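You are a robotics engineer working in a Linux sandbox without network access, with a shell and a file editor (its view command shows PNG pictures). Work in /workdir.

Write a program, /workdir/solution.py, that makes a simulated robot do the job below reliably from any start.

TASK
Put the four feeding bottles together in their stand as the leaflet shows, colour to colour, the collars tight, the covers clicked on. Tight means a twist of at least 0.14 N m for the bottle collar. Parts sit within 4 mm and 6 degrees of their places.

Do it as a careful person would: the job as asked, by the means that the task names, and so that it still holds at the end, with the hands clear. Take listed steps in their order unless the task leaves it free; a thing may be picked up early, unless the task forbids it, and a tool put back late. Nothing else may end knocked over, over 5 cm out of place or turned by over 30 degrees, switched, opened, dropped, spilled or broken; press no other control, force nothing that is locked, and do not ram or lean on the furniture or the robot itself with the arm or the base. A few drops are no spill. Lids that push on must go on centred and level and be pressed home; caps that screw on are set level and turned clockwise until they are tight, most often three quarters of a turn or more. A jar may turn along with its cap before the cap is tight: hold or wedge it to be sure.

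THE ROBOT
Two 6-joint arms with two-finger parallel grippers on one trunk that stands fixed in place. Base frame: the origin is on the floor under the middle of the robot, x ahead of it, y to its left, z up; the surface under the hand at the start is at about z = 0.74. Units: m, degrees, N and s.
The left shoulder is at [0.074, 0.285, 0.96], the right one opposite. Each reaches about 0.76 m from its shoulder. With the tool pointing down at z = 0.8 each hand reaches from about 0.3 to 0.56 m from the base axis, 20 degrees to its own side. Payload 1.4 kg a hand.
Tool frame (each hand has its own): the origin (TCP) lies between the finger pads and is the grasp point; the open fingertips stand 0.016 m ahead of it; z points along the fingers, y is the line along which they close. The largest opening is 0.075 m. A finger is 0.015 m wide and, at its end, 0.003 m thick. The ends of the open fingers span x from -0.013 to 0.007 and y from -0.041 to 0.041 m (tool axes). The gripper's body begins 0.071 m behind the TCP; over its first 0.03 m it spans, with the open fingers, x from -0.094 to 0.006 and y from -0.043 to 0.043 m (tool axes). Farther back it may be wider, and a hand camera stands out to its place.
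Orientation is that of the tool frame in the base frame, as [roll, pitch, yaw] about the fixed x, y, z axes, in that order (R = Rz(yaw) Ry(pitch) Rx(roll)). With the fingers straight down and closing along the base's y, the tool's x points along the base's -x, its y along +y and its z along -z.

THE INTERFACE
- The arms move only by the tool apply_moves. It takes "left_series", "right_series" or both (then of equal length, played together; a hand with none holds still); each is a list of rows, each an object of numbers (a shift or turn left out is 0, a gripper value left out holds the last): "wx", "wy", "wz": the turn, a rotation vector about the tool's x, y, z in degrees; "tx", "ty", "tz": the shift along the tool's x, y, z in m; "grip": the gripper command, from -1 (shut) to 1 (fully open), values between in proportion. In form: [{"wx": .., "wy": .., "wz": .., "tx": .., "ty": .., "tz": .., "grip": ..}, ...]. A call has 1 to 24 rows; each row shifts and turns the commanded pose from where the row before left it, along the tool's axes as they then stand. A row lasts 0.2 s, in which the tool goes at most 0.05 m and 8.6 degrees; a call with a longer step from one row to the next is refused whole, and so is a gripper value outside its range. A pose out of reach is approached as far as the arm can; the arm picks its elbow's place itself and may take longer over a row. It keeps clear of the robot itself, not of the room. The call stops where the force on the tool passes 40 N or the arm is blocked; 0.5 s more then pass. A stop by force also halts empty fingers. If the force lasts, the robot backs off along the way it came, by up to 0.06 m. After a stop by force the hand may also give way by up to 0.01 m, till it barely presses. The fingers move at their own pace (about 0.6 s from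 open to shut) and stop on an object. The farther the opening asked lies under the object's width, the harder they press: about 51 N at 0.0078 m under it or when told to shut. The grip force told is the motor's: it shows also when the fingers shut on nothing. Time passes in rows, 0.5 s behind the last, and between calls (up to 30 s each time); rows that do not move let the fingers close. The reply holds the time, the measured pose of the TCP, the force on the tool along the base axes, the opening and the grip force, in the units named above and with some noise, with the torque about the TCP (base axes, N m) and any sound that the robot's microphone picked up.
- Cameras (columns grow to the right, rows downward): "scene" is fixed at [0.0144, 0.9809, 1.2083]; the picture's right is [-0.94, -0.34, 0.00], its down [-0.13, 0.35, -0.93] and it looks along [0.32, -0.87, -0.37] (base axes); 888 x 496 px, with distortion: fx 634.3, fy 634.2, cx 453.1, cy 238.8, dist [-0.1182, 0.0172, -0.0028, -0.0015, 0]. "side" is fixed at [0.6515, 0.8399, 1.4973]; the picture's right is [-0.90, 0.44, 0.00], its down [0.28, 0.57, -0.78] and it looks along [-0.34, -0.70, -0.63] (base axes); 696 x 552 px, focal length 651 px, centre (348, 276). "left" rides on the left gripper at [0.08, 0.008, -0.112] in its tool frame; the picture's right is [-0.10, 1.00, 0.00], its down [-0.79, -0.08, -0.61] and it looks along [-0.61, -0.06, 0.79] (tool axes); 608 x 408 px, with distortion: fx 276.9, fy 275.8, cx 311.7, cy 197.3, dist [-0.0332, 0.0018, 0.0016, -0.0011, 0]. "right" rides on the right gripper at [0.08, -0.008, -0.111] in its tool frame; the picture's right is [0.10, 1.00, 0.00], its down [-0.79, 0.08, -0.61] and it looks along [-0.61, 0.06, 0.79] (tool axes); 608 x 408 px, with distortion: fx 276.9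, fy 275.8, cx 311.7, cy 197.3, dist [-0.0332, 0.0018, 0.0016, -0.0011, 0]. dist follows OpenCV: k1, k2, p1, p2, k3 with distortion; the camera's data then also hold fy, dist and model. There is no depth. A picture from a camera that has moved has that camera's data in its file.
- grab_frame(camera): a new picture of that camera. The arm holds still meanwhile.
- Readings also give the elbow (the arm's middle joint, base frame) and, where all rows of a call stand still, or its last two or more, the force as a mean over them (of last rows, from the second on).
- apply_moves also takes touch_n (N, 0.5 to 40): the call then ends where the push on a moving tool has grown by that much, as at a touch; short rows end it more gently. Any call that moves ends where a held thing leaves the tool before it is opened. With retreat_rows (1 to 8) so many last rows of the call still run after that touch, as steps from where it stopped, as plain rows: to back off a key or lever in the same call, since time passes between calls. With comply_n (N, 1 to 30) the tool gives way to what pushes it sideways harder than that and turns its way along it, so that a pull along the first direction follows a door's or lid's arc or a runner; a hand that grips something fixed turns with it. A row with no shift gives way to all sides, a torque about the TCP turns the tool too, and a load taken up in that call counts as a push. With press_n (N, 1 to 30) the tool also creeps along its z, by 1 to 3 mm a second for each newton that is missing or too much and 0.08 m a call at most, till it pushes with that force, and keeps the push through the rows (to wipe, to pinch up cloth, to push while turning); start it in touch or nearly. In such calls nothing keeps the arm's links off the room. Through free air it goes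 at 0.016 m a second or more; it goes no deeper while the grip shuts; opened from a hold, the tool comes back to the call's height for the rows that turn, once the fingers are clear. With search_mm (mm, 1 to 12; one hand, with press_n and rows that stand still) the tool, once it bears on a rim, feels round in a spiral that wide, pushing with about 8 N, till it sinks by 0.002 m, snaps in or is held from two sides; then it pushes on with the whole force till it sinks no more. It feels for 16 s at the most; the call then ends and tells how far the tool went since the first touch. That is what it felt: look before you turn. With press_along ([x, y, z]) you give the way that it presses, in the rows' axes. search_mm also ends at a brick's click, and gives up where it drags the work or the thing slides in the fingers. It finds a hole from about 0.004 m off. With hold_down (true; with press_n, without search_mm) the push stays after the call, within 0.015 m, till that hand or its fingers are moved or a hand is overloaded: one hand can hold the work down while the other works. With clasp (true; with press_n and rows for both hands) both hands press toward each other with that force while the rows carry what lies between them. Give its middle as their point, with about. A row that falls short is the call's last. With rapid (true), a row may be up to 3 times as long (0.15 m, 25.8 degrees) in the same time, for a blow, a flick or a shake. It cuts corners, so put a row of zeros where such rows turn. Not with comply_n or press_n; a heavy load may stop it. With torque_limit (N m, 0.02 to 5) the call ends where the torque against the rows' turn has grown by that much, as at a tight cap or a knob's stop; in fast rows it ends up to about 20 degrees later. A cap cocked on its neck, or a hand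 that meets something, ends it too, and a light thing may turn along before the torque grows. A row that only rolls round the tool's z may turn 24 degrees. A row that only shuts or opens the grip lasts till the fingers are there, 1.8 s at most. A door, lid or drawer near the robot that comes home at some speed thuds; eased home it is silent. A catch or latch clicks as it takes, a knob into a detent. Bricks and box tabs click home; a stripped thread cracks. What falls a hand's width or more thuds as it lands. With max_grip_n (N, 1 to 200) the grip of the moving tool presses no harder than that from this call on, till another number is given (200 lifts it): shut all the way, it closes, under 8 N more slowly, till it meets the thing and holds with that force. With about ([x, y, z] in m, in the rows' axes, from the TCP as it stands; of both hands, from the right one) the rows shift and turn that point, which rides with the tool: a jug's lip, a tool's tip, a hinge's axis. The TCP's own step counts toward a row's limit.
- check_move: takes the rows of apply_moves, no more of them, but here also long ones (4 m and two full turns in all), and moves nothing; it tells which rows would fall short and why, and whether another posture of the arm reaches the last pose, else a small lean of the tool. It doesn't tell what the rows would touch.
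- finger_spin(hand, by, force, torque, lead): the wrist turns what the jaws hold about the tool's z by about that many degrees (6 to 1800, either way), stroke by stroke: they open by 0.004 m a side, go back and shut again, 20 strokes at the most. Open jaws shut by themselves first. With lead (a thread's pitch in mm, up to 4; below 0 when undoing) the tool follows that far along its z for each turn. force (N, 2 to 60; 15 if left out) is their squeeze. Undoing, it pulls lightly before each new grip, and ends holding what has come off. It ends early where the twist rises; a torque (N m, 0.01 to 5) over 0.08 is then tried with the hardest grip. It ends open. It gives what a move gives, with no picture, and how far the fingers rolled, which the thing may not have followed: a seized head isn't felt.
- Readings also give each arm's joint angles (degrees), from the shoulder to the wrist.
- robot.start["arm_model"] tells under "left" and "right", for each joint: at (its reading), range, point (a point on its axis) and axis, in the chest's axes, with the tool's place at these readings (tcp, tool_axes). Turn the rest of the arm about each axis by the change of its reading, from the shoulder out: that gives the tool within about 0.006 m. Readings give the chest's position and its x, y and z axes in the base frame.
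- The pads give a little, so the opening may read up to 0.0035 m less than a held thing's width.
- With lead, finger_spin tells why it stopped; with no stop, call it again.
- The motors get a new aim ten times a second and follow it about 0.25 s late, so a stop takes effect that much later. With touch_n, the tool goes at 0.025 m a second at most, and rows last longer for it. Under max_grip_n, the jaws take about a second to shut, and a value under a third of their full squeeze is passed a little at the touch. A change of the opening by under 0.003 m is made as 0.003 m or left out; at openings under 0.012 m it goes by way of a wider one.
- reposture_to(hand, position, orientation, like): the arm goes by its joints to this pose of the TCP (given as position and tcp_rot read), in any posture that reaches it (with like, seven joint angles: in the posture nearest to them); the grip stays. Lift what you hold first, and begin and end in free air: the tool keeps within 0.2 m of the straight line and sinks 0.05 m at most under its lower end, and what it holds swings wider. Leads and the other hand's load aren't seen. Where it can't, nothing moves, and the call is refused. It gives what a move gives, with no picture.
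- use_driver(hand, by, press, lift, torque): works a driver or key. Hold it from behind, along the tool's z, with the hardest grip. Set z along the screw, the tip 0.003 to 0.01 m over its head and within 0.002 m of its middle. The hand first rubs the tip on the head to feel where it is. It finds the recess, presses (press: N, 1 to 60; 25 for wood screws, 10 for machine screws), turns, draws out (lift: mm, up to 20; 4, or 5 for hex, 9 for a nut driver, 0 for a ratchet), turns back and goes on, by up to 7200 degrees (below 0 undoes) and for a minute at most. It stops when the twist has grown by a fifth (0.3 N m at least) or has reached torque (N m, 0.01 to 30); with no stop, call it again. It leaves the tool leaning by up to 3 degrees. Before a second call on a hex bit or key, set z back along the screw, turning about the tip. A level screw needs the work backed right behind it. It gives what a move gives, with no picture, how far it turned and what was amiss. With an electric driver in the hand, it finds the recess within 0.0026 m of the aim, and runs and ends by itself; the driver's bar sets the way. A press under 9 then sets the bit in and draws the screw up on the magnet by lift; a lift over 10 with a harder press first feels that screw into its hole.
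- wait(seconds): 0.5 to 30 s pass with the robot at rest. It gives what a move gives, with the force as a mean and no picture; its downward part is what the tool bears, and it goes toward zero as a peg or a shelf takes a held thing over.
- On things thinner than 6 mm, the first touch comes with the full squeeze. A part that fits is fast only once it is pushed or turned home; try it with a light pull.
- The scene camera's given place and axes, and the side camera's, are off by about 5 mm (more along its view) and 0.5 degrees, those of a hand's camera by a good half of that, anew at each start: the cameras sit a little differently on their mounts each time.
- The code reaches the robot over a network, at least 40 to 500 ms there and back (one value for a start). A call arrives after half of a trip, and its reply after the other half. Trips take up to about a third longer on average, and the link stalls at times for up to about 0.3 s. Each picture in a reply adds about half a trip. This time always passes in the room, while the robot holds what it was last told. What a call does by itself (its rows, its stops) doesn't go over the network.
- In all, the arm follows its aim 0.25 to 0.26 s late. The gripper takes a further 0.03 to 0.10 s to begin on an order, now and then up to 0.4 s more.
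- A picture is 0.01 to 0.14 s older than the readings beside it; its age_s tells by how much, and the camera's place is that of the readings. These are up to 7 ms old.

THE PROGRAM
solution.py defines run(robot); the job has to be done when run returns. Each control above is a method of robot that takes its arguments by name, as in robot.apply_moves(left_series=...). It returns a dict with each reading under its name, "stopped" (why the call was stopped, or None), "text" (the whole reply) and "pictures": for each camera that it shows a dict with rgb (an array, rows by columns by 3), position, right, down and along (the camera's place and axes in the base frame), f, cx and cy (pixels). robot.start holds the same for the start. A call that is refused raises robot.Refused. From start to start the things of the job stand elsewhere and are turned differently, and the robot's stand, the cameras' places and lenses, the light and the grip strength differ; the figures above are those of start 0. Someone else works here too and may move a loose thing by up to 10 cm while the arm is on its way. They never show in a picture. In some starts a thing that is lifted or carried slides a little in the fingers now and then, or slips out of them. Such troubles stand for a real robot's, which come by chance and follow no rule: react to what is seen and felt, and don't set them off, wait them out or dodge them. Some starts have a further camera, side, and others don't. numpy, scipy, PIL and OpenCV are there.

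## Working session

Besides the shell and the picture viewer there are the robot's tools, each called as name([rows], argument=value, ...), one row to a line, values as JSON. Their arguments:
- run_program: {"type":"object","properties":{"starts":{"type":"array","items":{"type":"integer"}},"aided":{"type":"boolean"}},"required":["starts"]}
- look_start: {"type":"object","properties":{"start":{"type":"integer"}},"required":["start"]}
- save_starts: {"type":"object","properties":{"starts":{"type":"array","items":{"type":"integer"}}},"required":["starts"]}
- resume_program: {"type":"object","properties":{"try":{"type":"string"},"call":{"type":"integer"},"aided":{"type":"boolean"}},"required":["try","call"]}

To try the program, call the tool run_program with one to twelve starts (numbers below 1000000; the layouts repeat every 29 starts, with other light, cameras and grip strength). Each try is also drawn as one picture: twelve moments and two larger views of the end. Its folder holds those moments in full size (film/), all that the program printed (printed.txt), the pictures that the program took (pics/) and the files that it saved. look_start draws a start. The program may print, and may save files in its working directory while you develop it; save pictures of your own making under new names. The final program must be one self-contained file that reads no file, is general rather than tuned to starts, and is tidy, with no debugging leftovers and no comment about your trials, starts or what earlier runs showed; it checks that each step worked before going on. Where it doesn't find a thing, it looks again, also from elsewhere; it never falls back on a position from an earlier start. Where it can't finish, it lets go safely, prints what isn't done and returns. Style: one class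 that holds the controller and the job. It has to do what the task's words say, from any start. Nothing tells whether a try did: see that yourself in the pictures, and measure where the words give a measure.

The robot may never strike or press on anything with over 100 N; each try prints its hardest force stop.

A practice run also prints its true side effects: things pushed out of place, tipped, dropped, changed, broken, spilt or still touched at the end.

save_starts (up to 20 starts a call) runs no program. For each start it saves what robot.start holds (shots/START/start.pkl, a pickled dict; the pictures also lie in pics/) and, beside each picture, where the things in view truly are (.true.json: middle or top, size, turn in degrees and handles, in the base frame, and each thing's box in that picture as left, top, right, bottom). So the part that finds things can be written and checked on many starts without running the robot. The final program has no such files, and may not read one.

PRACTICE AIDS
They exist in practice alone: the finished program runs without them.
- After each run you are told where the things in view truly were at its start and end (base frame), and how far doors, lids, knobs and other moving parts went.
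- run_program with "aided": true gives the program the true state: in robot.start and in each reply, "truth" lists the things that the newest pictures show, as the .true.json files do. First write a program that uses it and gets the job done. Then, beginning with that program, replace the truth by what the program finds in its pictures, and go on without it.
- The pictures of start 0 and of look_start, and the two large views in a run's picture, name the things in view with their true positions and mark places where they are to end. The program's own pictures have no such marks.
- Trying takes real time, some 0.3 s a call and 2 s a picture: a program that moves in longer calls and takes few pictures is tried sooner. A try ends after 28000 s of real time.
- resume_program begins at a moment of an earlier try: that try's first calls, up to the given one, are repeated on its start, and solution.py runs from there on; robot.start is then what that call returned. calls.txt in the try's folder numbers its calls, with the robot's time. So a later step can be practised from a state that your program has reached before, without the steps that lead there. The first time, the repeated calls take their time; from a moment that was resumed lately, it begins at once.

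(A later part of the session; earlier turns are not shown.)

run_program(starts=[0,1,5,6,7,8,12,22,25,26], aided=true)

```text
start 0: the program ran to its end; ended at 223 s after 117 calls; force stops 0; side effects: none; picture: runs/023_start0/film.png
truly, at the start (base frame, m): bottle stand middle [0.485, 0.007, 0.758], turned 92.0 degrees; feeding bottle middle [0.377, 0.393, 0.802], turned 113.0 degrees; vent tube middle [0.35, 0.144, 0.751], turned 105.0 degrees; latex teat middle [0.261, -0.043, 0.76], turned -26.0 degrees; feeding bottle middle [0.267, 0.358, 0.802], turned 8.0 degrees; vent tube middle [0.261, 0.285, 0.755], turned -76.0 degrees; latex teat middle [0.266, -0.214, 0.76], turned -95.0 degrees; feeding bottle middle [0.33, 0.531, 0.802], turned 142.0 degrees; vent tube middle [0.315, 0.022, 0.751], turned -99.0 degrees; latex teat middle [0.255, -0.343, 0.76], turned -34.0 degrees; feeding bottle middle [0.578, 0.316, 0.802], turned 16.0 degrees; vent tube middle [0.218, 0.085, 0.751], turned -172.0 degrees; latex teat middle [0.429, -0.444, 0.76], turned -121.0 degrees; bottle collar middle [0.461, -0.371, 0.75], turned 150.0 degrees; teat cover middle [0.522, -0.462, 0.765], turned -146.0 degrees; bottle collar middle [0.592, -0.362, 0.75], turned -1.0 degrees
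truly, at the end (base frame, m): bottle stand middle [0.485, 0.007, 0.758], turned 92.0 degrees; feeding bottle middle [0.377, 0.393, 0.802], turned 113.0 degrees; vent tube middle [0.35, 0.144, 0.751], turned 105.0 degrees; latex teat middle [0.261, -0.043, 0.76], turned -26.0 degrees; feeding bottle middle [0.267, 0.358, 0.802], turned 8.0 degrees; vent tube middle [0.261, 0.285, 0.755], turned -76.0 degrees; latex teat middle [0.266, -0.214, 0.76], turned -95.0 degrees; feeding bottle middle [0.33, 0.531, 0.802], turned 142.0 degrees; vent tube middle [0.315, 0.022, 0.751], turned -99.0 degrees; latex teat middle [0.255, -0.343, 0.76], turned -34.0 degrees; feeding bottle middle [0.578, 0.316, 0.802], turned 16.0 degrees; vent tube middle [0.218, 0.085, 0.751], turned -172.0 degrees; latex teat middle [0.429, -0.444, 0.76], turned -121.0 degrees; bottle collar middle [0.461, -0.371, 0.75], turned 150.0 degrees; teat cover middle [0.522, -0.462, 0.765], turned -146.0 degrees; bottle collar middle [0.592, -0.362, 0.75], turned -1.0 degrees

start 1: the program ran to its end; ended at 208 s after 108 calls; force stops 0; side effects: none; picture: runs/023_start1/film.png
truly, at the start (base frame, m): bottle stand middle [0.426, -0.05, 0.758], turned -90.0 degrees; feeding bottle middle [0.639, 0.338, 0.802], turned -96.0 degrees; vent tube middle [0.211, 0.203, 0.75], turned 123.0 degrees; latex teat middle [0.279, -0.457, 0.76], turned 91.0 degrees; feeding bottle middle [0.609, 0.069, 0.802], turned 44.0 degrees; vent tube middle [0.556, -0.009, 0.751], turned 95.0 degrees; latex teat middle [0.315, -0.388, 0.76], turned -75.0 degrees; feeding bottle middle [0.46, 0.459, 0.802], turned 23.0 degrees; vent tube middle [0.551, 0.047, 0.751], turned -105.0 degrees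; latex teat middle [0.277, -0.291, 0.76], turned 6.0 degrees; feeding bottle middle [0.48, 0.2, 0.802], turned 110.0 degrees; vent tube middle [0.195, -0.168, 0.751], turned 176.0 degrees; latex teat middle [0.406, -0.595, 0.76], turned -59.0 degrees; bottle collar middle [0.28, -0.205, 0.75], turned 126.0 degrees; teat cover middle [0.618, -0.181, 0.765], turned 101.0 degrees; bottle collar middle [0.464, -0.293, 0.75], turned 1.0 degrees
truly, at the end (base frame, m): bottle stand middle [0.426, -0.05, 0.758], turned -90.0 degrees; feeding bottle middle [0.639, 0.338, 0.802], turned -96.0 degrees; vent tube middle [0.211, 0.203, 0.75], turned 123.0 degrees; latex teat middle [0.279, -0.457, 0.76], turned 91.0 degrees; feeding bottle middle [0.609, 0.069, 0.802], turned 44.0 degrees; vent tube middle [0.556, -0.009, 0.751], turned 95.0 degrees; latex teat middle [0.315, -0.388, 0.76], turned -75.0 degrees; feeding bottle middle [0.46, 0.459, 0.802], turned 23.0 degrees; vent tube middle [0.551, 0.047, 0.751], turned -105.0 degrees; latex teat middle [0.277, -0.291, 0.76], turned 6.0 degrees; feeding bottle middle [0.48, 0.2, 0.802], turned 110.0 degrees; vent tube middle [0.195, -0.168, 0.751], turned 176.0 degrees; latex teat middle [0.406, -0.595, 0.76], turned -59.0 degrees; bottle collar middle [0.28, -0.205, 0.75], turned 126.0 degrees; teat cover middle [0.618, -0.181, 0.765], turned 101.0 degrees; bottle collar middle [0.464, -0.293, 0.75], turned 1.0 degrees

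start 5: the program ran to its end; ended at 145 s after 73 calls; force stops 0; side effects: none; picture: runs/023_start5/film.png
truly, at the start (base frame, m): bottle stand middle [0.488, -0.082, 0.758], turned -89.0 degrees; feeding bottle middle [0.521, 0.233, 0.802], turned -94.0 degrees; vent tube middle [0.344, 0.439, 0.751], turned -16.0 degrees; latex teat middle [0.397, -0.048, 0.76], turned -60.0 degrees; feeding bottle middle [0.452, 0.322, 0.802], turned -93.0 degrees; vent tube middle [0.232, -0.004, 0.745], turned 94.0 degrees; latex teat middle [0.434, -0.312, 0.76], turned -32.0 degrees; feeding bottle middle [0.56, 0.446, 0.802], turned 127.0 degrees; vent tube middle [0.423, 0.228, 0.751], turned -145.0 degrees; latex teat middle [0.397, -0.174, 0.76], turned 9.0 degrees; feeding bottle middle [0.618, 0.358, 0.802], turned -30.0 degrees; vent tube middle [0.294, 0.041, 0.751], turned 85.0 degrees; latex teat middle [0.296, -0.071, 0.76], turned 5.0 degrees; bottle collar middle [0.513, -0.501, 0.75], turned 14.0 degrees; teat cover middle [0.612, 0.078, 0.765], turned -10.0 degrees; bottle collar middle [0.599, -0.037, 0.75], turned -84.0 degrees
truly, at the end (base frame, m): bottle stand middle [0.488, -0.082, 0.758], turned -89.0 degrees; feeding bottle middle [0.521, 0.233, 0.802], turned -94.0 degrees; vent tube middle [0.344, 0.439, 0.751], turned -16.0 degrees; latex teat middle [0.397, -0.048, 0.76], turned -60.0 degrees; feeding bottle middle [0.452, 0.322, 0.802], turned -93.0 degrees; vent tube middle [0.232, -0.004, 0.745], turned 94.0 degrees; latex teat middle [0.434, -0.312, 0.76], turned -32.0 degrees; feeding bottle middle [0.56, 0.446, 0.802], turned 127.0 degrees; vent tube middle [0.423, 0.228, 0.751], turned -145.0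 degrees; latex teat middle [0.397, -0.174, 0.76], turned 9.0 degrees; feeding bottle middle [0.618, 0.358, 0.802], turned -30.0 degrees; vent tube middle [0.294, 0.041, 0.751], turned 85.0 degrees; latex teat middle [0.296, -0.071, 0.76], turned 5.0 degrees; bottle collar middle [0.513, -0.501, 0.75], turned 14.0 degrees; teat cover middle [0.612, 0.078, 0.765], turned -10.0 degrees; bottle collar middle [0.599, -0.037, 0.75], turned -84.0 degrees

start 6: the program ran to its end; ended at 94 s after 50 calls; force stops 0; side effects: none; picture: runs/023_start6/film.png
truly, at the start (base frame, m): bottle stand middle [0.591, 0.083, 0.758], turned -91.0 degrees; feeding bottle middle [0.468, 0.106, 0.802], turned 31.0 degrees; vent tube middle [0.37, 0.208, 0.751], turned 135.0 degrees; latex teat middle [0.214, -0.132, 0.76], turned -142.0 degrees; feeding bottle middle [0.354, 0.04, 0.802], turned 73.0 degrees; vent tube middle [0.383, 0.136, 0.751], turned 96.0 degrees; latex teat middle [0.257, -0.392, 0.76], turned -165.0 degrees; feeding bottle middle [0.267, 0.305, 0.802], turned -73.0 degrees; vent tube middle [0.331, -0.142, 0.751], turned 63.0 degrees; latex teat middle [0.348, -0.075, 0.76], turned 74.0 degrees; feeding bottle middle [0.612, 0.369, 0.802], turned -163.0 degrees; vent tube middle [0.483, -0.014, 0.751], turned 2.0 degrees; latex teat middle [0.347, -0.323, 0.76], turned 7.0 degrees; bottle collar middle [0.508, -0.158, 0.75], turned 161.0 degrees; teat cover middle [0.591, -0.314, 0.765], turned -37.0 degrees; bottle collar middle [0.493, -0.552, 0.75], turned -140.0 degrees
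truly, at the end (base frame, m): bottle stand middle [0.591, 0.083, 0.758], turned -91.0 degrees; feeding bottle middle [0.468, 0.106, 0.802], turned 31.0 degrees; vent tube middle [0.37, 0.208, 0.751], turned 135.0 degrees; latex teat middle [0.214, -0.132, 0.76], turned -142.0 degrees; feeding bottle middle [0.354, 0.04, 0.802], turned 73.0 degrees; vent tube middle [0.383, 0.136, 0.751], turned 96.0 degrees; latex teat middle [0.257, -0.392, 0.76], turned -165.0 degrees; feeding bottle middle [0.267, 0.305, 0.802], turned -73.0 degrees; vent tube middle [0.331, -0.142, 0.751], turned 63.0 degrees; latex teat middle [0.348, -0.075, 0.76], turned 74.0 degrees; feeding bottle middle [0.612, 0.369, 0.802], turned -163.0 degrees; vent tube middle [0.483, -0.014, 0.751], turned 2.0 degrees; latex teat middle [0.347, -0.323, 0.76], turned 7.0 degrees; bottle collar middle [0.508, -0.158, 0.75], turned 161.0 degrees; teat cover middle [0.591, -0.314, 0.765], turned -37.0 degrees; bottle collar middle [0.493, -0.552, 0.75], turned -140.0 degrees

start 7: the program ran to its end; ended at 105 s after 59 calls; force stops 0; side effects: none; picture: runs/023_start7/film.png
truly, at the start (base frame, m): bottle stand middle [0.476, -0.05, 0.758], turned -90.0 degrees; feeding bottle middle [0.541, 0.265, 0.802], turned 23.0 degrees; vent tube middle [0.278, 0.157, 0.755], turned -125.0 degrees; latex teat middle [0.286, -0.142, 0.76], turned -88.0 degrees; feeding bottle middle [0.543, 0.399, 0.802], turned -97.0 degrees; vent tube middle [0.338, -0.024, 0.754], turned -37.0 degrees; latex teat middle [0.363, -0.435, 0.76], turned 45.0 degrees; feeding bottle middle [0.29, 0.24, 0.802], turned 97.0 degrees; vent tube middle [0.282, 0.302, 0.751], turned 90.0 degrees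; latex teat middle [0.283, -0.238, 0.76], turned -115.0 degrees; feeding bottle middle [0.607, 0.066, 0.802], turned -10.0 degrees; vent tube middle [0.584, -0.167, 0.751], turned 134.0 degrees; latex teat middle [0.245, -0.015, 0.76], turned -22.0 degrees; bottle collar middle [0.394, -0.317, 0.75], turned 171.0 degrees; teat cover middle [0.39, -0.105, 0.765], turned 172.0 degrees; bottle collar middle [0.488, -0.604, 0.75], turned 79.0 degrees
truly, at the end (base frame, m): bottle stand middle [0.476, -0.05, 0.758], turned -90.0 degrees; feeding bottle middle [0.541, 0.265, 0.802], turned 23.0 degrees; vent tube middle [0.278, 0.157, 0.755], turned -125.0 degrees; latex teat middle [0.286, -0.142, 0.76], turned -88.0 degrees; feeding bottle middle [0.543, 0.399, 0.802], turned -97.0 degrees; vent tube middle [0.338, -0.024, 0.754], turned -37.0 degrees; latex teat middle [0.363, -0.435, 0.76], turned 45.0 degrees; feeding bottle middle [0.29, 0.24, 0.802], turned 97.0 degrees; vent tube middle [0.282, 0.302, 0.751], turned 90.0 degrees; latex teat middle [0.283, -0.238, 0.76], turned -115.0 degrees; feeding bottle middle [0.607, 0.066, 0.802], turned -10.0 degrees; vent tube middle [0.584, -0.167, 0.751], turned 134.0 degrees; latex teat middle [0.245, -0.015, 0.76], turned -22.0 degrees; bottle collar middle [0.394, -0.317, 0.75], turned 171.0 degrees; teat cover middle [0.39, -0.105, 0.765], turned 172.0 degrees; bottle collar middle [0.488, -0.604, 0.75], turned 79.0 degrees

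start 8: the program ran to its end; ended at 100 s after 59 calls; force stops 0; side effects: none; picture: runs/023_start8/film.png
truly, at the start (base frame, m): bottle stand middle [0.516, 0.044, 0.758], turned -91.0 degrees; feeding bottle middle [0.502, 0.504, 0.802], turned 113.0 degrees; vent tube middle [0.411, 0.199, 0.755], turned -26.0 degrees; latex teat middle [0.435, -0.3, 0.76], turned 120.0 degrees; feeding bottle middle [0.415, 0.421, 0.802], turned 43.0 degrees; vent tube middle [0.619, 0.158, 0.751], turned 91.0 degrees; latex teat middle [0.72, -0.053, 0.76], turned -128.0 degrees; feeding bottle middle [0.655, 0.35, 0.802], turned 130.0 degrees; vent tube middle [0.329, 0.146, 0.755], turned -65.0 degrees; latex teat middle [0.412, -0.096, 0.76], turned 46.0 degrees; feeding bottle middle [0.478, 0.309, 0.802], turned -86.0 degrees; vent tube middle [0.628, 0.251, 0.751], turned 20.0 degrees; latex teat middle [0.369, -0.013, 0.76], turned 101.0 degrees; bottle collar middle [0.685, -0.165, 0.75], turned 60.0 degrees; teat cover middle [0.545, -0.387, 0.765], turned -67.0 degrees; bottle collar middle [0.678, 0.034, 0.75], turned -41.0 degrees
truly, at the end (base frame, m): bottle stand middle [0.516, 0.044, 0.758], turned -91.0 degrees; feeding bottle middle [0.502, 0.504, 0.802], turned 113.0 degrees; vent tube middle [0.411, 0.199, 0.755], turned -26.0 degrees; latex teat middle [0.435, -0.3, 0.76], turned 120.0 degrees; feeding bottle middle [0.415, 0.421, 0.802], turned 43.0 degrees; vent tube middle [0.619, 0.158, 0.751], turned 91.0 degrees; latex teat middle [0.72, -0.053, 0.76], turned -128.0 degrees; feeding bottle middle [0.655, 0.35, 0.802], turned 130.0 degrees; vent tube middle [0.329, 0.146, 0.755], turned -65.0 degrees;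 latex teat middle [0.412, -0.096, 0.76], turned 46.0 degrees; feeding bottle middle [0.478, 0.309, 0.802], turned -86.0 degrees; vent tube middle [0.628, 0.251, 0.751], turned 20.0 degrees; latex teat middle [0.369, -0.013, 0.76], turned 101.0 degrees; bottle collar middle [0.685, -0.165, 0.75], turned 60.0 degrees; teat cover middle [0.545, -0.387, 0.765], turned -67.0 degrees; bottle collar middle [0.678, 0.034, 0.75], turned -41.0 degrees

start 12: the program ran to its end; ended at 114 s after 57 calls; force stops 0; side effects: none; picture: runs/023_start12/film.png
truly, at the start (base frame, m): bottle stand middle [0.548, 0.015, 0.758], turned 88.0 degrees; feeding bottle middle [0.491, 0.292, 0.802], turned -86.0 degrees; vent tube middle [0.284, 0.319, 0.751], turned -123.0 degrees; latex teat middle [0.343, -0.35, 0.76], turned 84.0 degrees; feeding bottle middle [0.412, 0.306, 0.802], turned 174.0 degrees; vent tube middle [0.422, 0.202, 0.751], turned 3.0 degrees; latex teat middle [0.434, 0.002, 0.76], turned 26.0 degrees; feeding bottle middle [0.461, 0.391, 0.802], turned 45.0 degrees; vent tube middle [0.395, 0.054, 0.751], turned 112.0 degrees; latex teat middle [0.288, -0.345, 0.76], turned 6.0 degrees; feeding bottle middle [0.314, 0.483, 0.802], turned -127.0 degrees; vent tube middle [0.219, -0.172, 0.751], turned 176.0 degrees; latex teat middle [0.249, -0.22, 0.76], turned 95.0 degrees; bottle collar middle [0.437, -0.322, 0.75], turned -98.0 degrees; teat cover middle [0.404, -0.18, 0.765], turned 170.0 degrees; bottle collar middle [0.322, -0.508, 0.75], turned 101.0 degrees
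truly, at the end (base frame, m): bottle stand middle [0.548, 0.015, 0.758], turned 88.0 degrees; feeding bottle middle [0.491, 0.292, 0.802], turned -86.0 degrees; vent tube middle [0.284, 0.319, 0.751], turned -123.0 degrees; latex teat middle [0.343, -0.35, 0.76], turned 84.0 degrees; feeding bottle middle [0.412, 0.306, 0.802], turned 174.0 degrees; vent tube middle [0.422, 0.202, 0.751], turned 3.0 degrees; latex teat middle [0.434, 0.002, 0.76], turned 26.0 degrees; feeding bottle middle [0.461, 0.391, 0.802], turned 45.0 degrees; vent tube middle [0.395, 0.054, 0.751], turned 112.0 degrees; latex teat middle [0.288, -0.345, 0.76], turned 6.0 degrees; feeding bottle middle [0.314, 0.483, 0.802], turned -127.0 degrees; vent tube middle [0.219, -0.172, 0.751], turned 176.0 degrees; latex teat middle [0.249, -0.22, 0.76], turned 95.0 degrees; bottle collar middle [0.437, -0.322, 0.75], turned -98.0 degrees; teat cover middle [0.404, -0.18, 0.765], turned 170.0 degrees; bottle collar middle [0.322, -0.508, 0.75], turned 101.0 degrees

start 22: the program ran to its end; ended at 80 s after 50 calls; force stops 0; side effects: none; picture: runs/023_start22/film.png
truly, at the start (base frame, m): bottle stand middle [0.44, 0.033, 0.758], turned -90.0 degrees; feeding bottle middle [0.412, 0.493, 0.802], turned 90.0 degrees; vent tube middle [0.32, 0.506, 0.751], turned -10.0 degrees; latex teat middle [0.29, 0.01, 0.76], turned -180.0 degrees; feeding bottle middle [0.566, 0.144, 0.802], turned 53.0 degrees; vent tube middle [0.357, 0.097, 0.751], turned 142.0 degrees; latex teat middle [0.23, -0.014, 0.76], turned 25.0 degrees; feeding bottle middle [0.479, 0.369, 0.802], turned 11.0 degrees; vent tube middle [0.194, 0.272, 0.751], turned 82.0 degrees; latex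 teat middle [0.26, -0.274, 0.76], turned 38.0 degrees; feeding bottle middle [0.66, 0.409, 0.802], turned -83.0 degrees; vent tube middle [0.367, -0.026, 0.755], turned -92.0 degrees; latex teat middle [0.227, -0.077, 0.76], turned 113.0 degrees; bottle collar middle [0.343, -0.256, 0.75], turned 108.0 degrees; teat cover middle [0.552, 0.049, 0.765], turned 159.0 degrees; bottle collar middle [0.428, -0.315, 0.75], turned 2.0 degrees
truly, at the end (base frame, m): bottle stand middle [0.44, 0.033, 0.758], turned -90.0 degrees; feeding bottle middle [0.412, 0.493, 0.802], turned 90.0 degrees; vent tube middle [0.32, 0.506, 0.751], turned -10.0 degrees; latex teat middle [0.29, 0.01, 0.76], turned -180.0 degrees; feeding bottle middle [0.566, 0.144, 0.802], turned 53.0 degrees; vent tube middle [0.357, 0.097, 0.751], turned 142.0 degrees; latex teat middle [0.23, -0.014, 0.76], turned 25.0 degrees; feeding bottle middle [0.479, 0.369, 0.802], turned 11.0 degrees; vent tube middle [0.194, 0.272, 0.751], turned 82.0 degrees; latex teat middle [0.26, -0.274, 0.76], turned 38.0 degrees; feeding bottle middle [0.66, 0.409, 0.802], turned -83.0 degrees; vent tube middle [0.367, -0.026, 0.755], turned -92.0 degrees; latex teat middle [0.227, -0.077, 0.76], turned 113.0 degrees; bottle collar middle [0.343, -0.256, 0.75], turned 108.0 degrees; teat cover middle [0.552, 0.049, 0.765], turned 159.0 degrees; bottle collar middle [0.428, -0.315, 0.75], turned 2.0 degrees

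start 25: the program ran to its end; ended at 84 s after 50 calls; force stops 0; side effects: none; picture: runs/023_start25/film.png
truly, at the start (base frame, m): bottle stand middle [0.426, 0.0, 0.758], turned -90.0 degrees; feeding bottle middle [0.45, 0.281, 0.802], turned 106.0 degrees; vent tube middle [0.575, 0.14, 0.751], turned 86.0 degrees; latex teat middle [0.515, 0.075, 0.76], turned 179.0 degrees; feeding bottle middle [0.582, 0.274, 0.802], turned -105.0 degrees; vent tube middle [0.315, 0.212, 0.751], turned 175.0 degrees; latex teat middle [0.261, -0.239, 0.76], turned -38.0 degrees; feeding bottle middle [0.232, 0.336, 0.802], turned 80.0 degrees; vent tube middle [0.3, 0.131, 0.751], turned 12.0 degrees; latex teat middle [0.328, -0.037, 0.76], turned 142.0 degrees; feeding bottle middle [0.428, 0.433, 0.802], turned 61.0 degrees; vent tube middle [0.274, 0.196, 0.755], turned -9.0 degrees; latex teat middle [0.34, -0.206, 0.76], turned -62.0 degrees; bottle collar middle [0.232, -0.032, 0.75], turned -72.0 degrees; teat cover middle [0.578, -0.132, 0.765], turned -93.0 degrees; bottle collar middle [0.383, -0.559, 0.75], turned 48.0 degrees
truly, at the end (base frame, m): bottle stand middle [0.426, 0.0, 0.758], turned -90.0 degrees; feeding bottle middle [0.45, 0.281, 0.802], turned 106.0 degrees; vent tube middle [0.575, 0.14, 0.751], turned 86.0 degrees; latex teat middle [0.515, 0.075, 0.76], turned 179.0 degrees; feeding bottle middle [0.582, 0.274, 0.802], turned -105.0 degrees; vent tube middle [0.315, 0.212, 0.751], turned 175.0 degrees; latex teat middle [0.261, -0.239, 0.76], turned -38.0 degrees; feeding bottle middle [0.232, 0.336, 0.802], turned 80.0 degrees; vent tube middle [0.3, 0.131, 0.751], turned 12.0 degrees; latex teat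 middle [0.328, -0.037, 0.76], turned 142.0 degrees; feeding bottle middle [0.428, 0.433, 0.802], turned 61.0 degrees; vent tube middle [0.274, 0.196, 0.755], turned -9.0 degrees; latex teat middle [0.34, -0.206, 0.76], turned -62.0 degrees; bottle collar middle [0.232, -0.032, 0.75], turned -72.0 degrees; teat cover middle [0.578, -0.132, 0.765], turned -93.0 degrees; bottle collar middle [0.383, -0.559, 0.75], turned 48.0 degrees

start 26: the program ran to its end; ended at 98 s after 57 calls; force stops 0; side effects: none; picture: runs/023_start26/film.png
truly, at the start (base frame, m): bottle stand middle [0.477, -0.053, 0.758], turned 122.0 degrees; feeding bottle middle [0.468, 0.242, 0.802], turned 69.0 degrees; vent tube middle [0.259, 0.366, 0.751], turned 108.0 degrees; latex teat middle [0.233, -0.274, 0.76], turned -158.0 degrees; feeding bottle middle [0.384, 0.205, 0.802], turned 152.0 degrees; vent tube middle [0.428, 0.446, 0.751], turned 139.0 degrees; latex teat middle [0.222, -0.069, 0.76], turned -70.0 degrees; feeding bottle middle [0.379, 0.357, 0.802], turned 161.0 degrees; vent tube middle [0.196, 0.018, 0.749], turned -2.0 degrees; latex teat middle [0.468, -0.364, 0.76], turned -66.0 degrees; feeding bottle middle [0.516, 0.344, 0.802], turned 69.0 degrees; vent tube middle [0.204, 0.096, 0.751], turned -14.0 degrees; latex teat middle [0.47, -0.561, 0.76], turned -109.0 degrees; bottle collar middle [0.425, -0.434, 0.75], turned 168.0 degrees; teat cover middle [0.281, -0.151, 0.765], turned 37.0 degrees; bottle collar middle [0.484, -0.281, 0.75], turned -85.0 degrees
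truly, at the end (base frame, m): bottle stand middle [0.477, -0.053, 0.758], turned 122.0 degrees; feeding bottle middle [0.468, 0.242, 0.802], turned 69.0 degrees; vent tube middle [0.259, 0.366, 0.751], turned 108.0 degrees; latex teat middle [0.233, -0.274, 0.76], turned -158.0 degrees; feeding bottle middle [0.384, 0.205, 0.802], turned 152.0 degrees; vent tube middle [0.428, 0.446, 0.751], turned 139.0 degrees; latex teat middle [0.222, -0.069, 0.76], turned -70.0 degrees; feeding bottle middle [0.379, 0.357, 0.802], turned 161.0 degrees; vent tube middle [0.196, 0.018, 0.749], turned -2.0 degrees; latex teat middle [0.468, -0.364, 0.76], turned -66.0 degrees; feeding bottle middle [0.516, 0.344, 0.802], turned 69.0 degrees; vent tube middle [0.204, 0.096, 0.751], turned -14.0 degrees; latex teat middle [0.47, -0.561, 0.76], turned -109.0 degrees; bottle collar middle [0.425, -0.434, 0.75], turned 168.0 degrees; teat cover middle [0.281, -0.151, 0.765], turned 37.0 degrees; bottle collar middle [0.484, -0.281, 0.75], turned -85.0 degrees
```

```bash
cd /workdir; ls; wc -l src/*.py lib/*.py; cat solution.py; grep -E "SURVEYED|FOUND|LOST" runs/023_start*/log.txt | cut -c1-220
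```

```text
cal1.pkl
cal2.pkl
cal_0.pkl
cal_3.pkl
cal_8.pkl
lib
pics
runs
shots
solution.py
src
start0
tools
v
   102 src/a_head.py
   185 src/b_geom.py
   163 src/c_vis.py
   323 src/d_see.py
   197 src/e_move.py
   108 src/f_survey.py
    67 src/g_plan.py
   122 src/h_handle.py
   287 src/i_job.py
    85 lib/dev.py
    39 lib/devtools.py
    59 lib/exp.py
  1554 lib/job.py
    29 lib/kin.py
    45 lib/mot.py
   105 lib/vis.py
  3470 total
import sys;sys.path.insert(0,'/workdir/lib')
from dev import *
def run(robot):
    J=Dev(robot)
    def go():
        J.survey();J.share_out();J.save('survey');J.log('SURVEYED',J.npic,'t %.0f cpu %.0f'%(J.robot.t,time.process_time()),'missing',[J.nm(p) for p in J.parts if p.lost],compare(J,things(startno())))
    guarded(J,go)
runs/023_start0/log.txt:  look 26 #57 left ring89 botp77 boty83 botg85 venp80 venp79 FOUND:bottle0p[380. 399. 740.]
runs/023_start0/log.txt:SURVEYED 51 t 223 cpu 19 missing ['bottle1b'] shift [-6.52 -4.85 -0.06] turn -0.48 err b1.7 v1.2 t0.7 v1.4 t1.1 b1.8 v0.9 t1.5 b1.8 v1.5 t1.3 c1.7 c1.3 c1.2 miss ['bottle']
runs/023_start1/log.txt:SURVEYED 48 t 208 cpu 28 missing ['vent3p'] shift [-2.79  4.45 -0.17] turn 0.35 err b1.6 v1.3 t0.9 b0.8 v1.0 t0.7 b1.9 v1.2 t1.4 b1.2 t2.1 c1.1 c0.7 c0.9 miss ['vent']
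runs/023_start12/log.txt:  look 26 #57 left botp45 botb74 boty86 botg78 venp91 venp91 FOUND:bottle1b[410. 312. 740.] FOUND:bottle3g[309. 488. 740.]
runs/023_start12/log.txt:SURVEYED 27 t 114 cpu 13 missing [] shift [-1.43 -4.32 -0.19] turn -0.76 err b1.3 v1.3 t1.2 b1.1 v0.5 t0.5 b1.1 v0.6 t0.9 b1.4 v0.5 t0.4 c0.7 c0.7 c1.3 miss []
runs/023_start22/log.txt:SURVEYED 24 t 80 cpu 12 missing [] shift [ 3.01 -3.15  0.04] turn -0.03 err b1.9 v1.0 t0.7 b0.6 v1.1 t0.6 b1.8 v0.3 t1.7 b2.2 v1.1 t1.4 c1.5 c1.0 c1.6 miss []
runs/023_start25/log.txt:SURVEYED 24 t 84 cpu 12 missing [] shift [ 8.24 -0.8  -0.19] turn 0.24 err b0.4 v1.1 t0.3 b0.7 v0.9 t0.9 b0.8 v0.8 t0.4 b1.9 v1.0 t0.9 c0.8 c0.2 c1.6 miss []
runs/023_start26/log.txt:  look 26 #57 left botp75 botb76 boty85 botg86 venp98 venp87 FOUND:bottle2y[384. 355. 740.] FOUND:vent3p[404. 410. 743.]
runs/023_start26/log.txt:SURVEYED 27 t 98 cpu 16 missing [] shift [-2.46  3.3   0.07] turn 0.52 err b0.6 v0.7 t1.3 b0.7 v4.7 t0.9 b1.3 v0.2 t1.1 b0.9 v1.4 t1.3 c1.1 c1.0 c0.6 miss []
runs/023_start5/log.txt:  look 26 #57 left botp65 botb78 venp75 venp50 venp84 venp97 teay100 teay95 FOUND:bottle1b[454. 327. 740.]
runs/023_start5/log.txt:  look 32 #73 left botp61 botb69 boty83 botg81 FOUND:bottle3g[619. 364. 740.]
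runs/023_start5/log.txt:SURVEYED 33 t 144 cpu 15 missing [] shift [-3.73 -4.42 -0.07] turn -0.42 err b1.0 v1.0 t0.3 b1.1 v0.5 t1.0 b1.1 v1.6 t0.8 b0.8 v0.1 t0.8 c1.4 c0.8 c0.6 miss []
runs/023_start6/log.txt:SURVEYED 24 t 94 cpu 14 missing [] shift [ 4.66 -0.08 -0.12] turn -0.31 err b1.2 v1.6 t1.1 b0.8 v1.2 t1.7 b2.4 v0.9 t0.7 b2.6 v0.9 t1.4 c1.2 c1.6 c2.7 miss []
runs/023_start7/log.txt:  look 25 #55 left rinp100 rinb100 riny100 ring100 botp92 venp84 venp74 teay97 covp90 covy100 FOUND:vent2p[360.  17. 751.]
runs/023_start7/log.txt:  look 27 #59 left rinp93 rinb91 riny100 botp81 boty77 botg62 venp88 venp53 venp85 teay96 teay100 covp87 covy100 FOUND:bottle2y[282. 242. 740.] FOUND:vent3p[309. 132. 751.]
runs/023_start7/log.txt:SURVEYED 28 t 105 cpu 20 missing [] shift [ 6.18 -2.14 -0.24] turn -0.34 err b0.5 v2.0 t0.4 b1.1 v2.2 t1.2 b0.3 v1.0 t0.8 b1.3 v0.4 t0.7 c1.0 c0.6 c1.7 miss []
runs/023_start8/log.txt:  look 25 #54 right rinp98 rinb94 riny91 botg94 venp91 venp96 venp76 venp85 FOUND:vent3p[383. 174. 746.]
runs/023_start8/log.txt:  look 27 #59 left rinp92 rinb97 riny100 botp88 botb83 boty89 botg86 venp75 venp78 FOUND:bottle1b[426. 424. 740.]
runs/023_start8/log.txt:SURVEYED 28 t 100 cpu 15 missing [] shift [-11.83  -2.54  -0.12] turn -0.08 err b1.5 v0.6 t0.8 b0.9 v1.3 t0.4 b0.7 v1.5 t0.5 b1.0 v0.8 t0.4 c1.2 c0.9 c0.6 miss []
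```

```bash
cd /workdir; cat src/a_head.py src/b_geom.py
```

```text
"""Puts four feeding bottles together in their stand.

Every part is a turned shape. The hand cameras find the parts by colour and outline, and one Kalman
filter keeps their poses together with the errors of the arms' readings. Each part is then picked
up, measured in the fingers, fitted and checked, in the order of the leaflet.
"""
from types import SimpleNamespace as Record

import cv2
import numpy as np
from scipy.spatial.transform import Rotation

DEG = np.pi / 180
UP = np.array([0.0, 0.0, 1.0])
TABLE = 0.74

# The robot. Joint angles are counted so that both arms have the same equations.
SIDE = {"left": 1, "right": -1}
LINKS = np.array([0.264, 0.2522, 0.0741])
SHOULDER_OFFSET = 0.02
ELBOW_STRAIGHT = 13.76 * DEG
WRIST_TO_TCP = np.array([0.0443, 0.0, 0.166])
JOINT_LOW = np.array([-125, -80, 34, -86, -80, -117]) * DEG
JOINT_HIGH = np.array([125, 110, 165, 87, 80, 117]) * DEG
JOINT_STIFFNESS = np.array([80, 80, 80, 10, 10, 10])  # N m per radian
JOINT_GIVE = np.array([0, 0.05, 0.1, 0.5, 1.5, 0]) * DEG  # per N m of the arm's own weight
FULL_GAP = 0.075
PINCH = np.array([0.002, 0.0, 0.009])  # the middle of the fingers' ends
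FINGERTIP = np.array([0.002, 0.0, 0.016])
# Cuts through a finger: z, least x, greatest x and thickness, in the tool frame.
FINGER = np.array([[15, -3, 7.5, 2], [8, -7, 7.5, 3], [0, -13, 7.5, 3.5], [-14, -25, 8, 6.5],
                   [-28, -35, 8, 13], [-47, -50, 8, 22], [-62, -92, 8, 23]]) / 1000
# Balls (x, y, z, radius) that fill the gripper's body, the wrist and the camera.
HAND = np.array([[x, y, -85, 17] for x in (-79, -56, -32, -9) for y in (-28, 0, 28)]
                + [[-44, 0, -120, 36], [-44, 0, -160, 36], [-90, 0, -165, 38], [5, 0, -140, 14],
                   [30, 0, -135, 12], [55, 0, -130, 12], [85, 0, -118, 23]]) / 1000

# An arm's share of the filter's state, with the spread expected of each entry.
BASE_SHIFT, BASE_TURN, OFFSET, DRIFT = slice(0, 3), slice(3, 6), slice(6, 12), slice(12, 18)
GIVE, MOUNT_SHIFT, MOUNT_TURN = slice(18, 20), slice(20, 23), slice(23, 26)
ARM_SPREAD = np.r_[0.012, 0.005, 0.006, np.array([0.4, 0.8, 0.4, 0.4, 0.6, 0.7, 3.5, 3, 3]) * DEG,
                   np.array([0.05, 0.05, 0.07, 0.12, 0.12, 0.1]) * DEG, 0.3, 0.3,
                   0.003, 0.003, 0.004, np.full(3, 0.3 * DEG)]
ARM_SIZE = len(ARM_SPREAD)

# The parts: profiles (radius, height) in mm, and the circles that show on them.
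COLOURS = ("pink", "blue", "yellow", "green")
PROFILES = {kind: np.array([(0, points[0][1])] + points + [(0, points[-1][1])]) / 1000 for kind, points in {
    "ring": [(30.6, 6.5), (31.1, 35.7)],
    "bottle": [(20.4, 0), (25.1, 4.5), (25.3, 39.4), (25.3, 93.5), (17.5, 109), (18.5, 113.2),
               (17.9, 122.8), (17.3, 123.6)],
    "vent": [(4.4, 0), (4.6, 63), (13.4, 75.3), (13.5, 88.8), (17.1, 89.2), (17.3, 91.4),
             (11.3, 91.8), (7.2, 97.5)],
    "teat": [(16.7, 0), (17.4, 2.1), (14.6, 2.6), (13.6, 14.4), (11.6, 18.9), (10, 21.5), (6.4, 27),
             (5.2, 37.5), (2.4, 40)],
    "collar": [(23.8, 0), (24.1, 10.3), (22.5, 13.9), (20, 21.1)],
    "cover": [(24.7, 0), (24.6, 23.6), (21.6, 37.5), (17, 49.1), (13.7, 50.9)],
}.items()}
RIM, HOLE, LABEL_FOOT, LABEL_TOP = range(4)
LABEL = (0.0394, 0.0935)
CIRCLES = {"collar": [(0.0138, 0.021, HOLE)],
           "bottle": [(0.0253, LABEL[0], LABEL_FOOT), (0.0253, LABEL[1], LABEL_TOP)]}
# Hue from and to, saturation from and to, least chroma, least brightness.
PAINTS = {"pink": (305, 350, 0.22, 2, 22, 0), "blue": (198, 235, 0.52, 2, 22, 0),
          "yellow": (29, 68, 0.33, 2, 48, 0), "green": (100, 156, 0.33, 2, 20, 0),
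          "pale blue": (186, 224, 0.11, 0.56, 14, 65)}
PAINTED_MIDDLE = {"ring": 0.022, "bottle": 0.066, "vent": 0.064, "teat": 0.014, "collar": 0.01, "cover": 0.025}
# How far a part's axis leans from upright when it rests on the table; the usual way comes first.
RESTING_TILTS = {"ring": [0], "bottle": [0, 90], "vent": [82], "teat": [0, 109], "collar": [0, 180, 100],
                 "cover": [0, 180, 97]}
# Cylinders (radius, from height, to height) that enclose each part.
HULLS = {kind: np.array(cylinders) / 1000 for kind, cylinders in {
    "ring": [(31, 0, 36)], "bottle": [(25.3, 0, 102), (20, 102, 124)],
    "vent": [(4.6, 0, 66), (13.5, 68, 97), (17.3, 89, 92)], "teat": [(17.4, 0, 3), (14.5, 3, 20), (8, 20, 40)],
    "collar": [(24, 0, 21)], "cover": [(24.7, 0, 30), (22.5, 30, 51)], "post": [(10, 0, 45)]}.items()}
# How each part is handled, in the leaflet's order: where along its axis it is gripped, its width there, the
# opening to come with, the grip force, the best angle between its axis and the tool, the heights to pause at
# over its seat, that seat's height over the bottle's foot, and where along its axis it rests on the seat.
HANDLING = {kind: Record(**dict(zip("height width opening force lean pauses seat rim".split(), row))) for kind, row in {
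    "bottle": (0.083, 0.050, 0.068, 30, 15, (0.05, 0.035), 0.0, 0.0),
    "vent": (0.090, 0.034, 0.047, 20, 65, (0.105, 0.04), 0.034, 0.089),
    "teat": (0.012, 0.028, 0.046, 6, 15, (0.035, 0.015), 0.126, 0.0),
    "collar": (0.011, 0.048, 0.064, 25, 10, (0.062, 0.03), 0.1145, 0.0),
    "cover": (0.020, 0.049, 0.066, 10, 10, (0.06, 0.03), 0.122, 0.0)}.items()}
TIGHT_SEAT = 0.111
TIGHT_TORQUE = 0.28
WEDGE = 9 * DEG
MOST_SETBACKS = 9
LEANS = np.arange(-180, 180, 5) * DEG
SPINS = np.arange(0, 360, 10) * DEG
STANDOFF = 0.065

# The left hand's views of the table, mirrored for the right: x and y looked at, azimuth, tilt, distance.
SURVEY = [(0.42, 0.05, -70, 5, 0.39), (0.40, -0.10, -75, 20, 0.42), (0.26, 0.12, -90, 0, 0.38),
          (0.40, 0.30, -90, 0, 0.39), (0.56, 0.15, -25, 25, 0.42), (0.62, 0.10, -30, 42, 0.48),
          (0.58, 0.42, 10, 22, 0.42), (0.34, 0.42, 25, 0, 0.39), (0.40, 0.58, 85, 15, 0.42),
          (0.40, 0.36, 90, 5, 0.39), (0.36, 0.22, 55, 2, 0.37), (0.33, -0.02, -95, 32, 0.42)]
# The fixtures: half the length and half the depth of their footprints.
STAND, RACK, LEAFLET = (0.18, 0.044), (0.118, 0.028), (0.21, 0.03)
PLATE = 0.008
DETOUR = 1.5
RESTING_COST = 0.8


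# ---------------------------------------------------------------- geometry

def norm(v):
    return np.linalg.norm(v, axis=-1)


def unit(v):
    return v / (norm(v)[..., None] + 1e-12)


def ramp(x, low, high):
    return np.clip((x - low) / (high - low), 0, 1)


def heading(angle):
    return np.stack([np.cos(angle), np.sin(angle), 0 * angle], -1)


def turn(axis, angle):
    """Rotation matrices about the coordinate axis of that number."""
    i, j = (axis + 1) % 3, (axis + 2) % 3
    rot = np.zeros(np.shape(angle) + (3, 3))
    rot[..., axis, axis] = 1
    rot[..., i, i] = rot[..., j, j] = np.cos(angle)
    rot[..., j, i] = np.sin(angle)
    rot[..., i, j] = -rot[..., j, i]
    return rot


def rotation(vector):
    return Rotation.from_rotvec(np.array(vector)).as_matrix()


def rotation_vector(rot):
    return Rotation.from_matrix(rot).as_rotvec()


def axes_round(axis):
    """A rotation matrix whose z is the given axis and whose y is level, or nearly."""
    y = unit(np.cross(axis, UP if abs(axis[2]) < 0.9 else [1, 0, 0]))
    return np.stack([np.cross(y, axis), y, axis], 1)


def angle_between(one, other):
    return np.arctan2(norm(np.cross(one, other)), one @ other)


def make_pose(position, rot):
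    pose = np.zeros(np.broadcast_shapes(np.shape(position)[:-1], np.shape(rot)[:-2]) + (4, 4))
    pose[..., :3, :3], pose[..., :3, 3], pose[..., 3, 3] = rot, position, 1
    return pose


def shifted(pose, shift):
    return make_pose(pose[..., :3, 3] + shift, pose[..., :3, :3])


def between(start, end, share):
    """Poses on the straight way from one pose to another."""
    swing = rotation_vector(end[:3, :3] @ start[:3, :3].T)
    return make_pose(start[:3, 3] + share * (end - start)[:3, 3], rotation(share * swing) @ start[:3, :3])


def steps_between(start, end, shift, swing):
    """Poses that lead straight to the end, in steps no longer than this shift and this turn."""
    angle = norm(rotation_vector(end[:3, :3] @ start[:3, :3].T))
    count = int(max(norm((end - start)[:3, 3]) / shift, angle / swing)) + 1
    return between(start, end, np.arange(1, count + 1)[:, None] / count)


def carry(pose, points):
    """Points given in a frame, expressed outside it."""
    return points @ np.swapaxes(pose[..., :3, :3], -1, -2) + pose[..., None, :3, 3]


def outside_by(beyond):
    """The distance from a box-like shape, given how far a point lies beyond each pair of its faces."""
    return norm(np.maximum(beyond, 0)) + np.minimum(beyond.max(-1), 0)


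def from_box(points, pose, half):
    return outside_by(np.abs((points - pose[:3, 3]) @ pose[:3, :3]) - half)


def swung(pose, pivot, vectors):
    """A pose turned about a point by each of these rotation vectors."""
    rot = rotation(vectors)
    return make_pose(pivot - rot @ pivot, rot) @ pose


def aligned(pose, foot, axis, new_foot, new_axis):
    """A pose that goes along with a part from one place to another."""
    swing = unit(np.cross(axis, new_axis)) * angle_between(axis, new_axis)
    return shifted(swung(pose, foot, swing), new_foot - foot)


def poses_round(place, axis, leans, point):
    """Tool poses that have a point of the tool at a place, for each lean from an axis and each spin round it."""
    rot = axes_round(axis) @ turn(2, SPINS) @ turn(1, np.pi - leans)[:, None]
    return make_pose(place - rot @ point, rot)


def tool_pose(position, azimuth, tilt, roll=0):
    """The tool pointing down, tilted towards an azimuth and rolled about its z (degrees)."""
    return make_pose(position, turn(2, azimuth * DEG) @ turn(1, np.pi - tilt * DEG) @ turn(2, roll * DEG))


# ---------------------------------------------------------------- kinematics

def arm_base(hand):
    return np.array([0.06, 0.3 * SIDE[hand], 0.96])


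def forward(q):
    """Shoulder, elbow, forearm's end and wrist, and the tool's pose, all from the arm's base."""
    swing = turn(2, q[..., 0])
    lean = np.cumsum(q[..., 1:4], -1) - [0, ELBOW_STRAIGHT, 0]
    links = LINKS[:, None] * np.stack([np.sin(lean), 0 * lean, np.cos(lean)], -1)
    points = np.cumsum(np.concatenate([0 * links[..., :1, :], links], -2), -2) + [SHOULDER_OFFSET, 0, 0]
    points = points @ np.swapaxes(swing, -1, -2)
    rot = swing @ turn(1, lean[..., 2]) @ turn(0, q[..., 4]) @ turn(2, q[..., 5])
    return points, make_pose(points[..., 3, :] + rot @ WRIST_TO_TCP, rot)


def inverse(pose):
    """Joint angles for a tool pose given from the arm's base; out of reach, the elbow is straight."""
    wrist = pose[..., :3, 3] - pose[..., :3, :3] @ WRIST_TO_TCP
    swing = np.arctan2(wrist[..., 1], wrist[..., 0])
    rot = turn(2, -swing) @ pose[..., :3, :3]
    pitch = np.arctan2(rot[..., 0, 2], rot[..., 2, 2]) % (2 * np.pi)
    out = norm(wrist[..., :2]) - SHOULDER_OFFSET - LINKS[2] * np.sin(pitch)
    up = wrist[..., 2] - LINKS[2] * np.cos(pitch)
    upper, fore = LINKS[:2]
    bend = np.arccos(np.clip((out ** 2 + up ** 2 - upper ** 2 - fore ** 2) / (2 * upper * fore), -1, 1))
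    lift = np.arctan2(out, up) - np.arctan2(fore * np.sin(bend), upper + fore * np.cos(bend))
    elbow = bend + ELBOW_STRAIGHT
    return np.stack([swing, lift, elbow, pitch - lift - elbow, -np.arcsin(np.clip(rot[..., 1, 2], -1, 1)),
                     np.arctan2(rot[..., 1, 0], rot[..., 1, 1])], -1)


def joint_errors(state, q):
    """True minus read joint angles: fixed offsets, a drift, and the give under the arm's weight."""
    points, tool = forward(q)
    wrist, along = points[..., 3:, :], tool[..., None, :3, 2]
    centres = np.concatenate([(points[..., :3, :] + points[..., 1:, :]) / 2, wrist + 0.065 * along], -2)
    weights = 9.8 * np.array([1.5, 1.0, 0.45, 1.1])
    across = heading(q[..., 0] + np.pi / 2)
    axes = [across] * 3 + [(tool[..., :3, :3] @ turn(2, -q[..., 5]))[..., 0]]
    sag = np.zeros(np.shape(q))
    for k, axis in enumerate(axes):
        moment = np.cross(UP, weights[k:] @ (centres[..., k:, :] - points[..., k:k + 1, :]))
        sag[..., k + 1] = JOINT_GIVE[k + 1] * (axis * moment).sum(-1)
    errors = state[..., OFFSET] + state[..., DRIFT] + sag
    errors[..., 3:5] += state[..., GIVE] * sag[..., 3:5]
    return errors


def yielding(q, point):
    """How far each joint gives way to a newton that pushes a point of the tool up."""
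    heights = forward(q[..., None, :] + 1e-6 * np.eye(7, 6))[1][..., 2, :] @ np.r_[point, 1]
    return (heights[..., :6] - heights[..., 6:]) / 1e-6 * (1 / JOINT_STIFFNESS + JOINT_GIVE)


def true_base(hand, state):
    return make_pose(arm_base(hand) + state[..., BASE_SHIFT], rotation(state[..., BASE_TURN]))


def true_arm(hand, state, q):
    """Where the arm's joints and its tool truly are when the joints read q."""
    points, tool = forward(q + joint_errors(state, q + state[..., OFFSET]))
    base = true_base(hand, state)
    return carry(base, points), base @ tool


def joints_for(hand, state, pose):
    """The joint readings at which the tool truly has that pose."""
    q = inverse(np.linalg.inv(true_base(hand, state)) @ pose)
    return q - joint_errors(state, q - joint_errors(state, q) + state[OFFSET])


def read_pose(reply, hand):
    rot = Rotation.from_euler("xyz", reply[hand + "_tcp_rot"], degrees=True).as_matrix()
    return make_pose(np.array(reply[hand + "_position"]) - arm_base(hand), rot)
```

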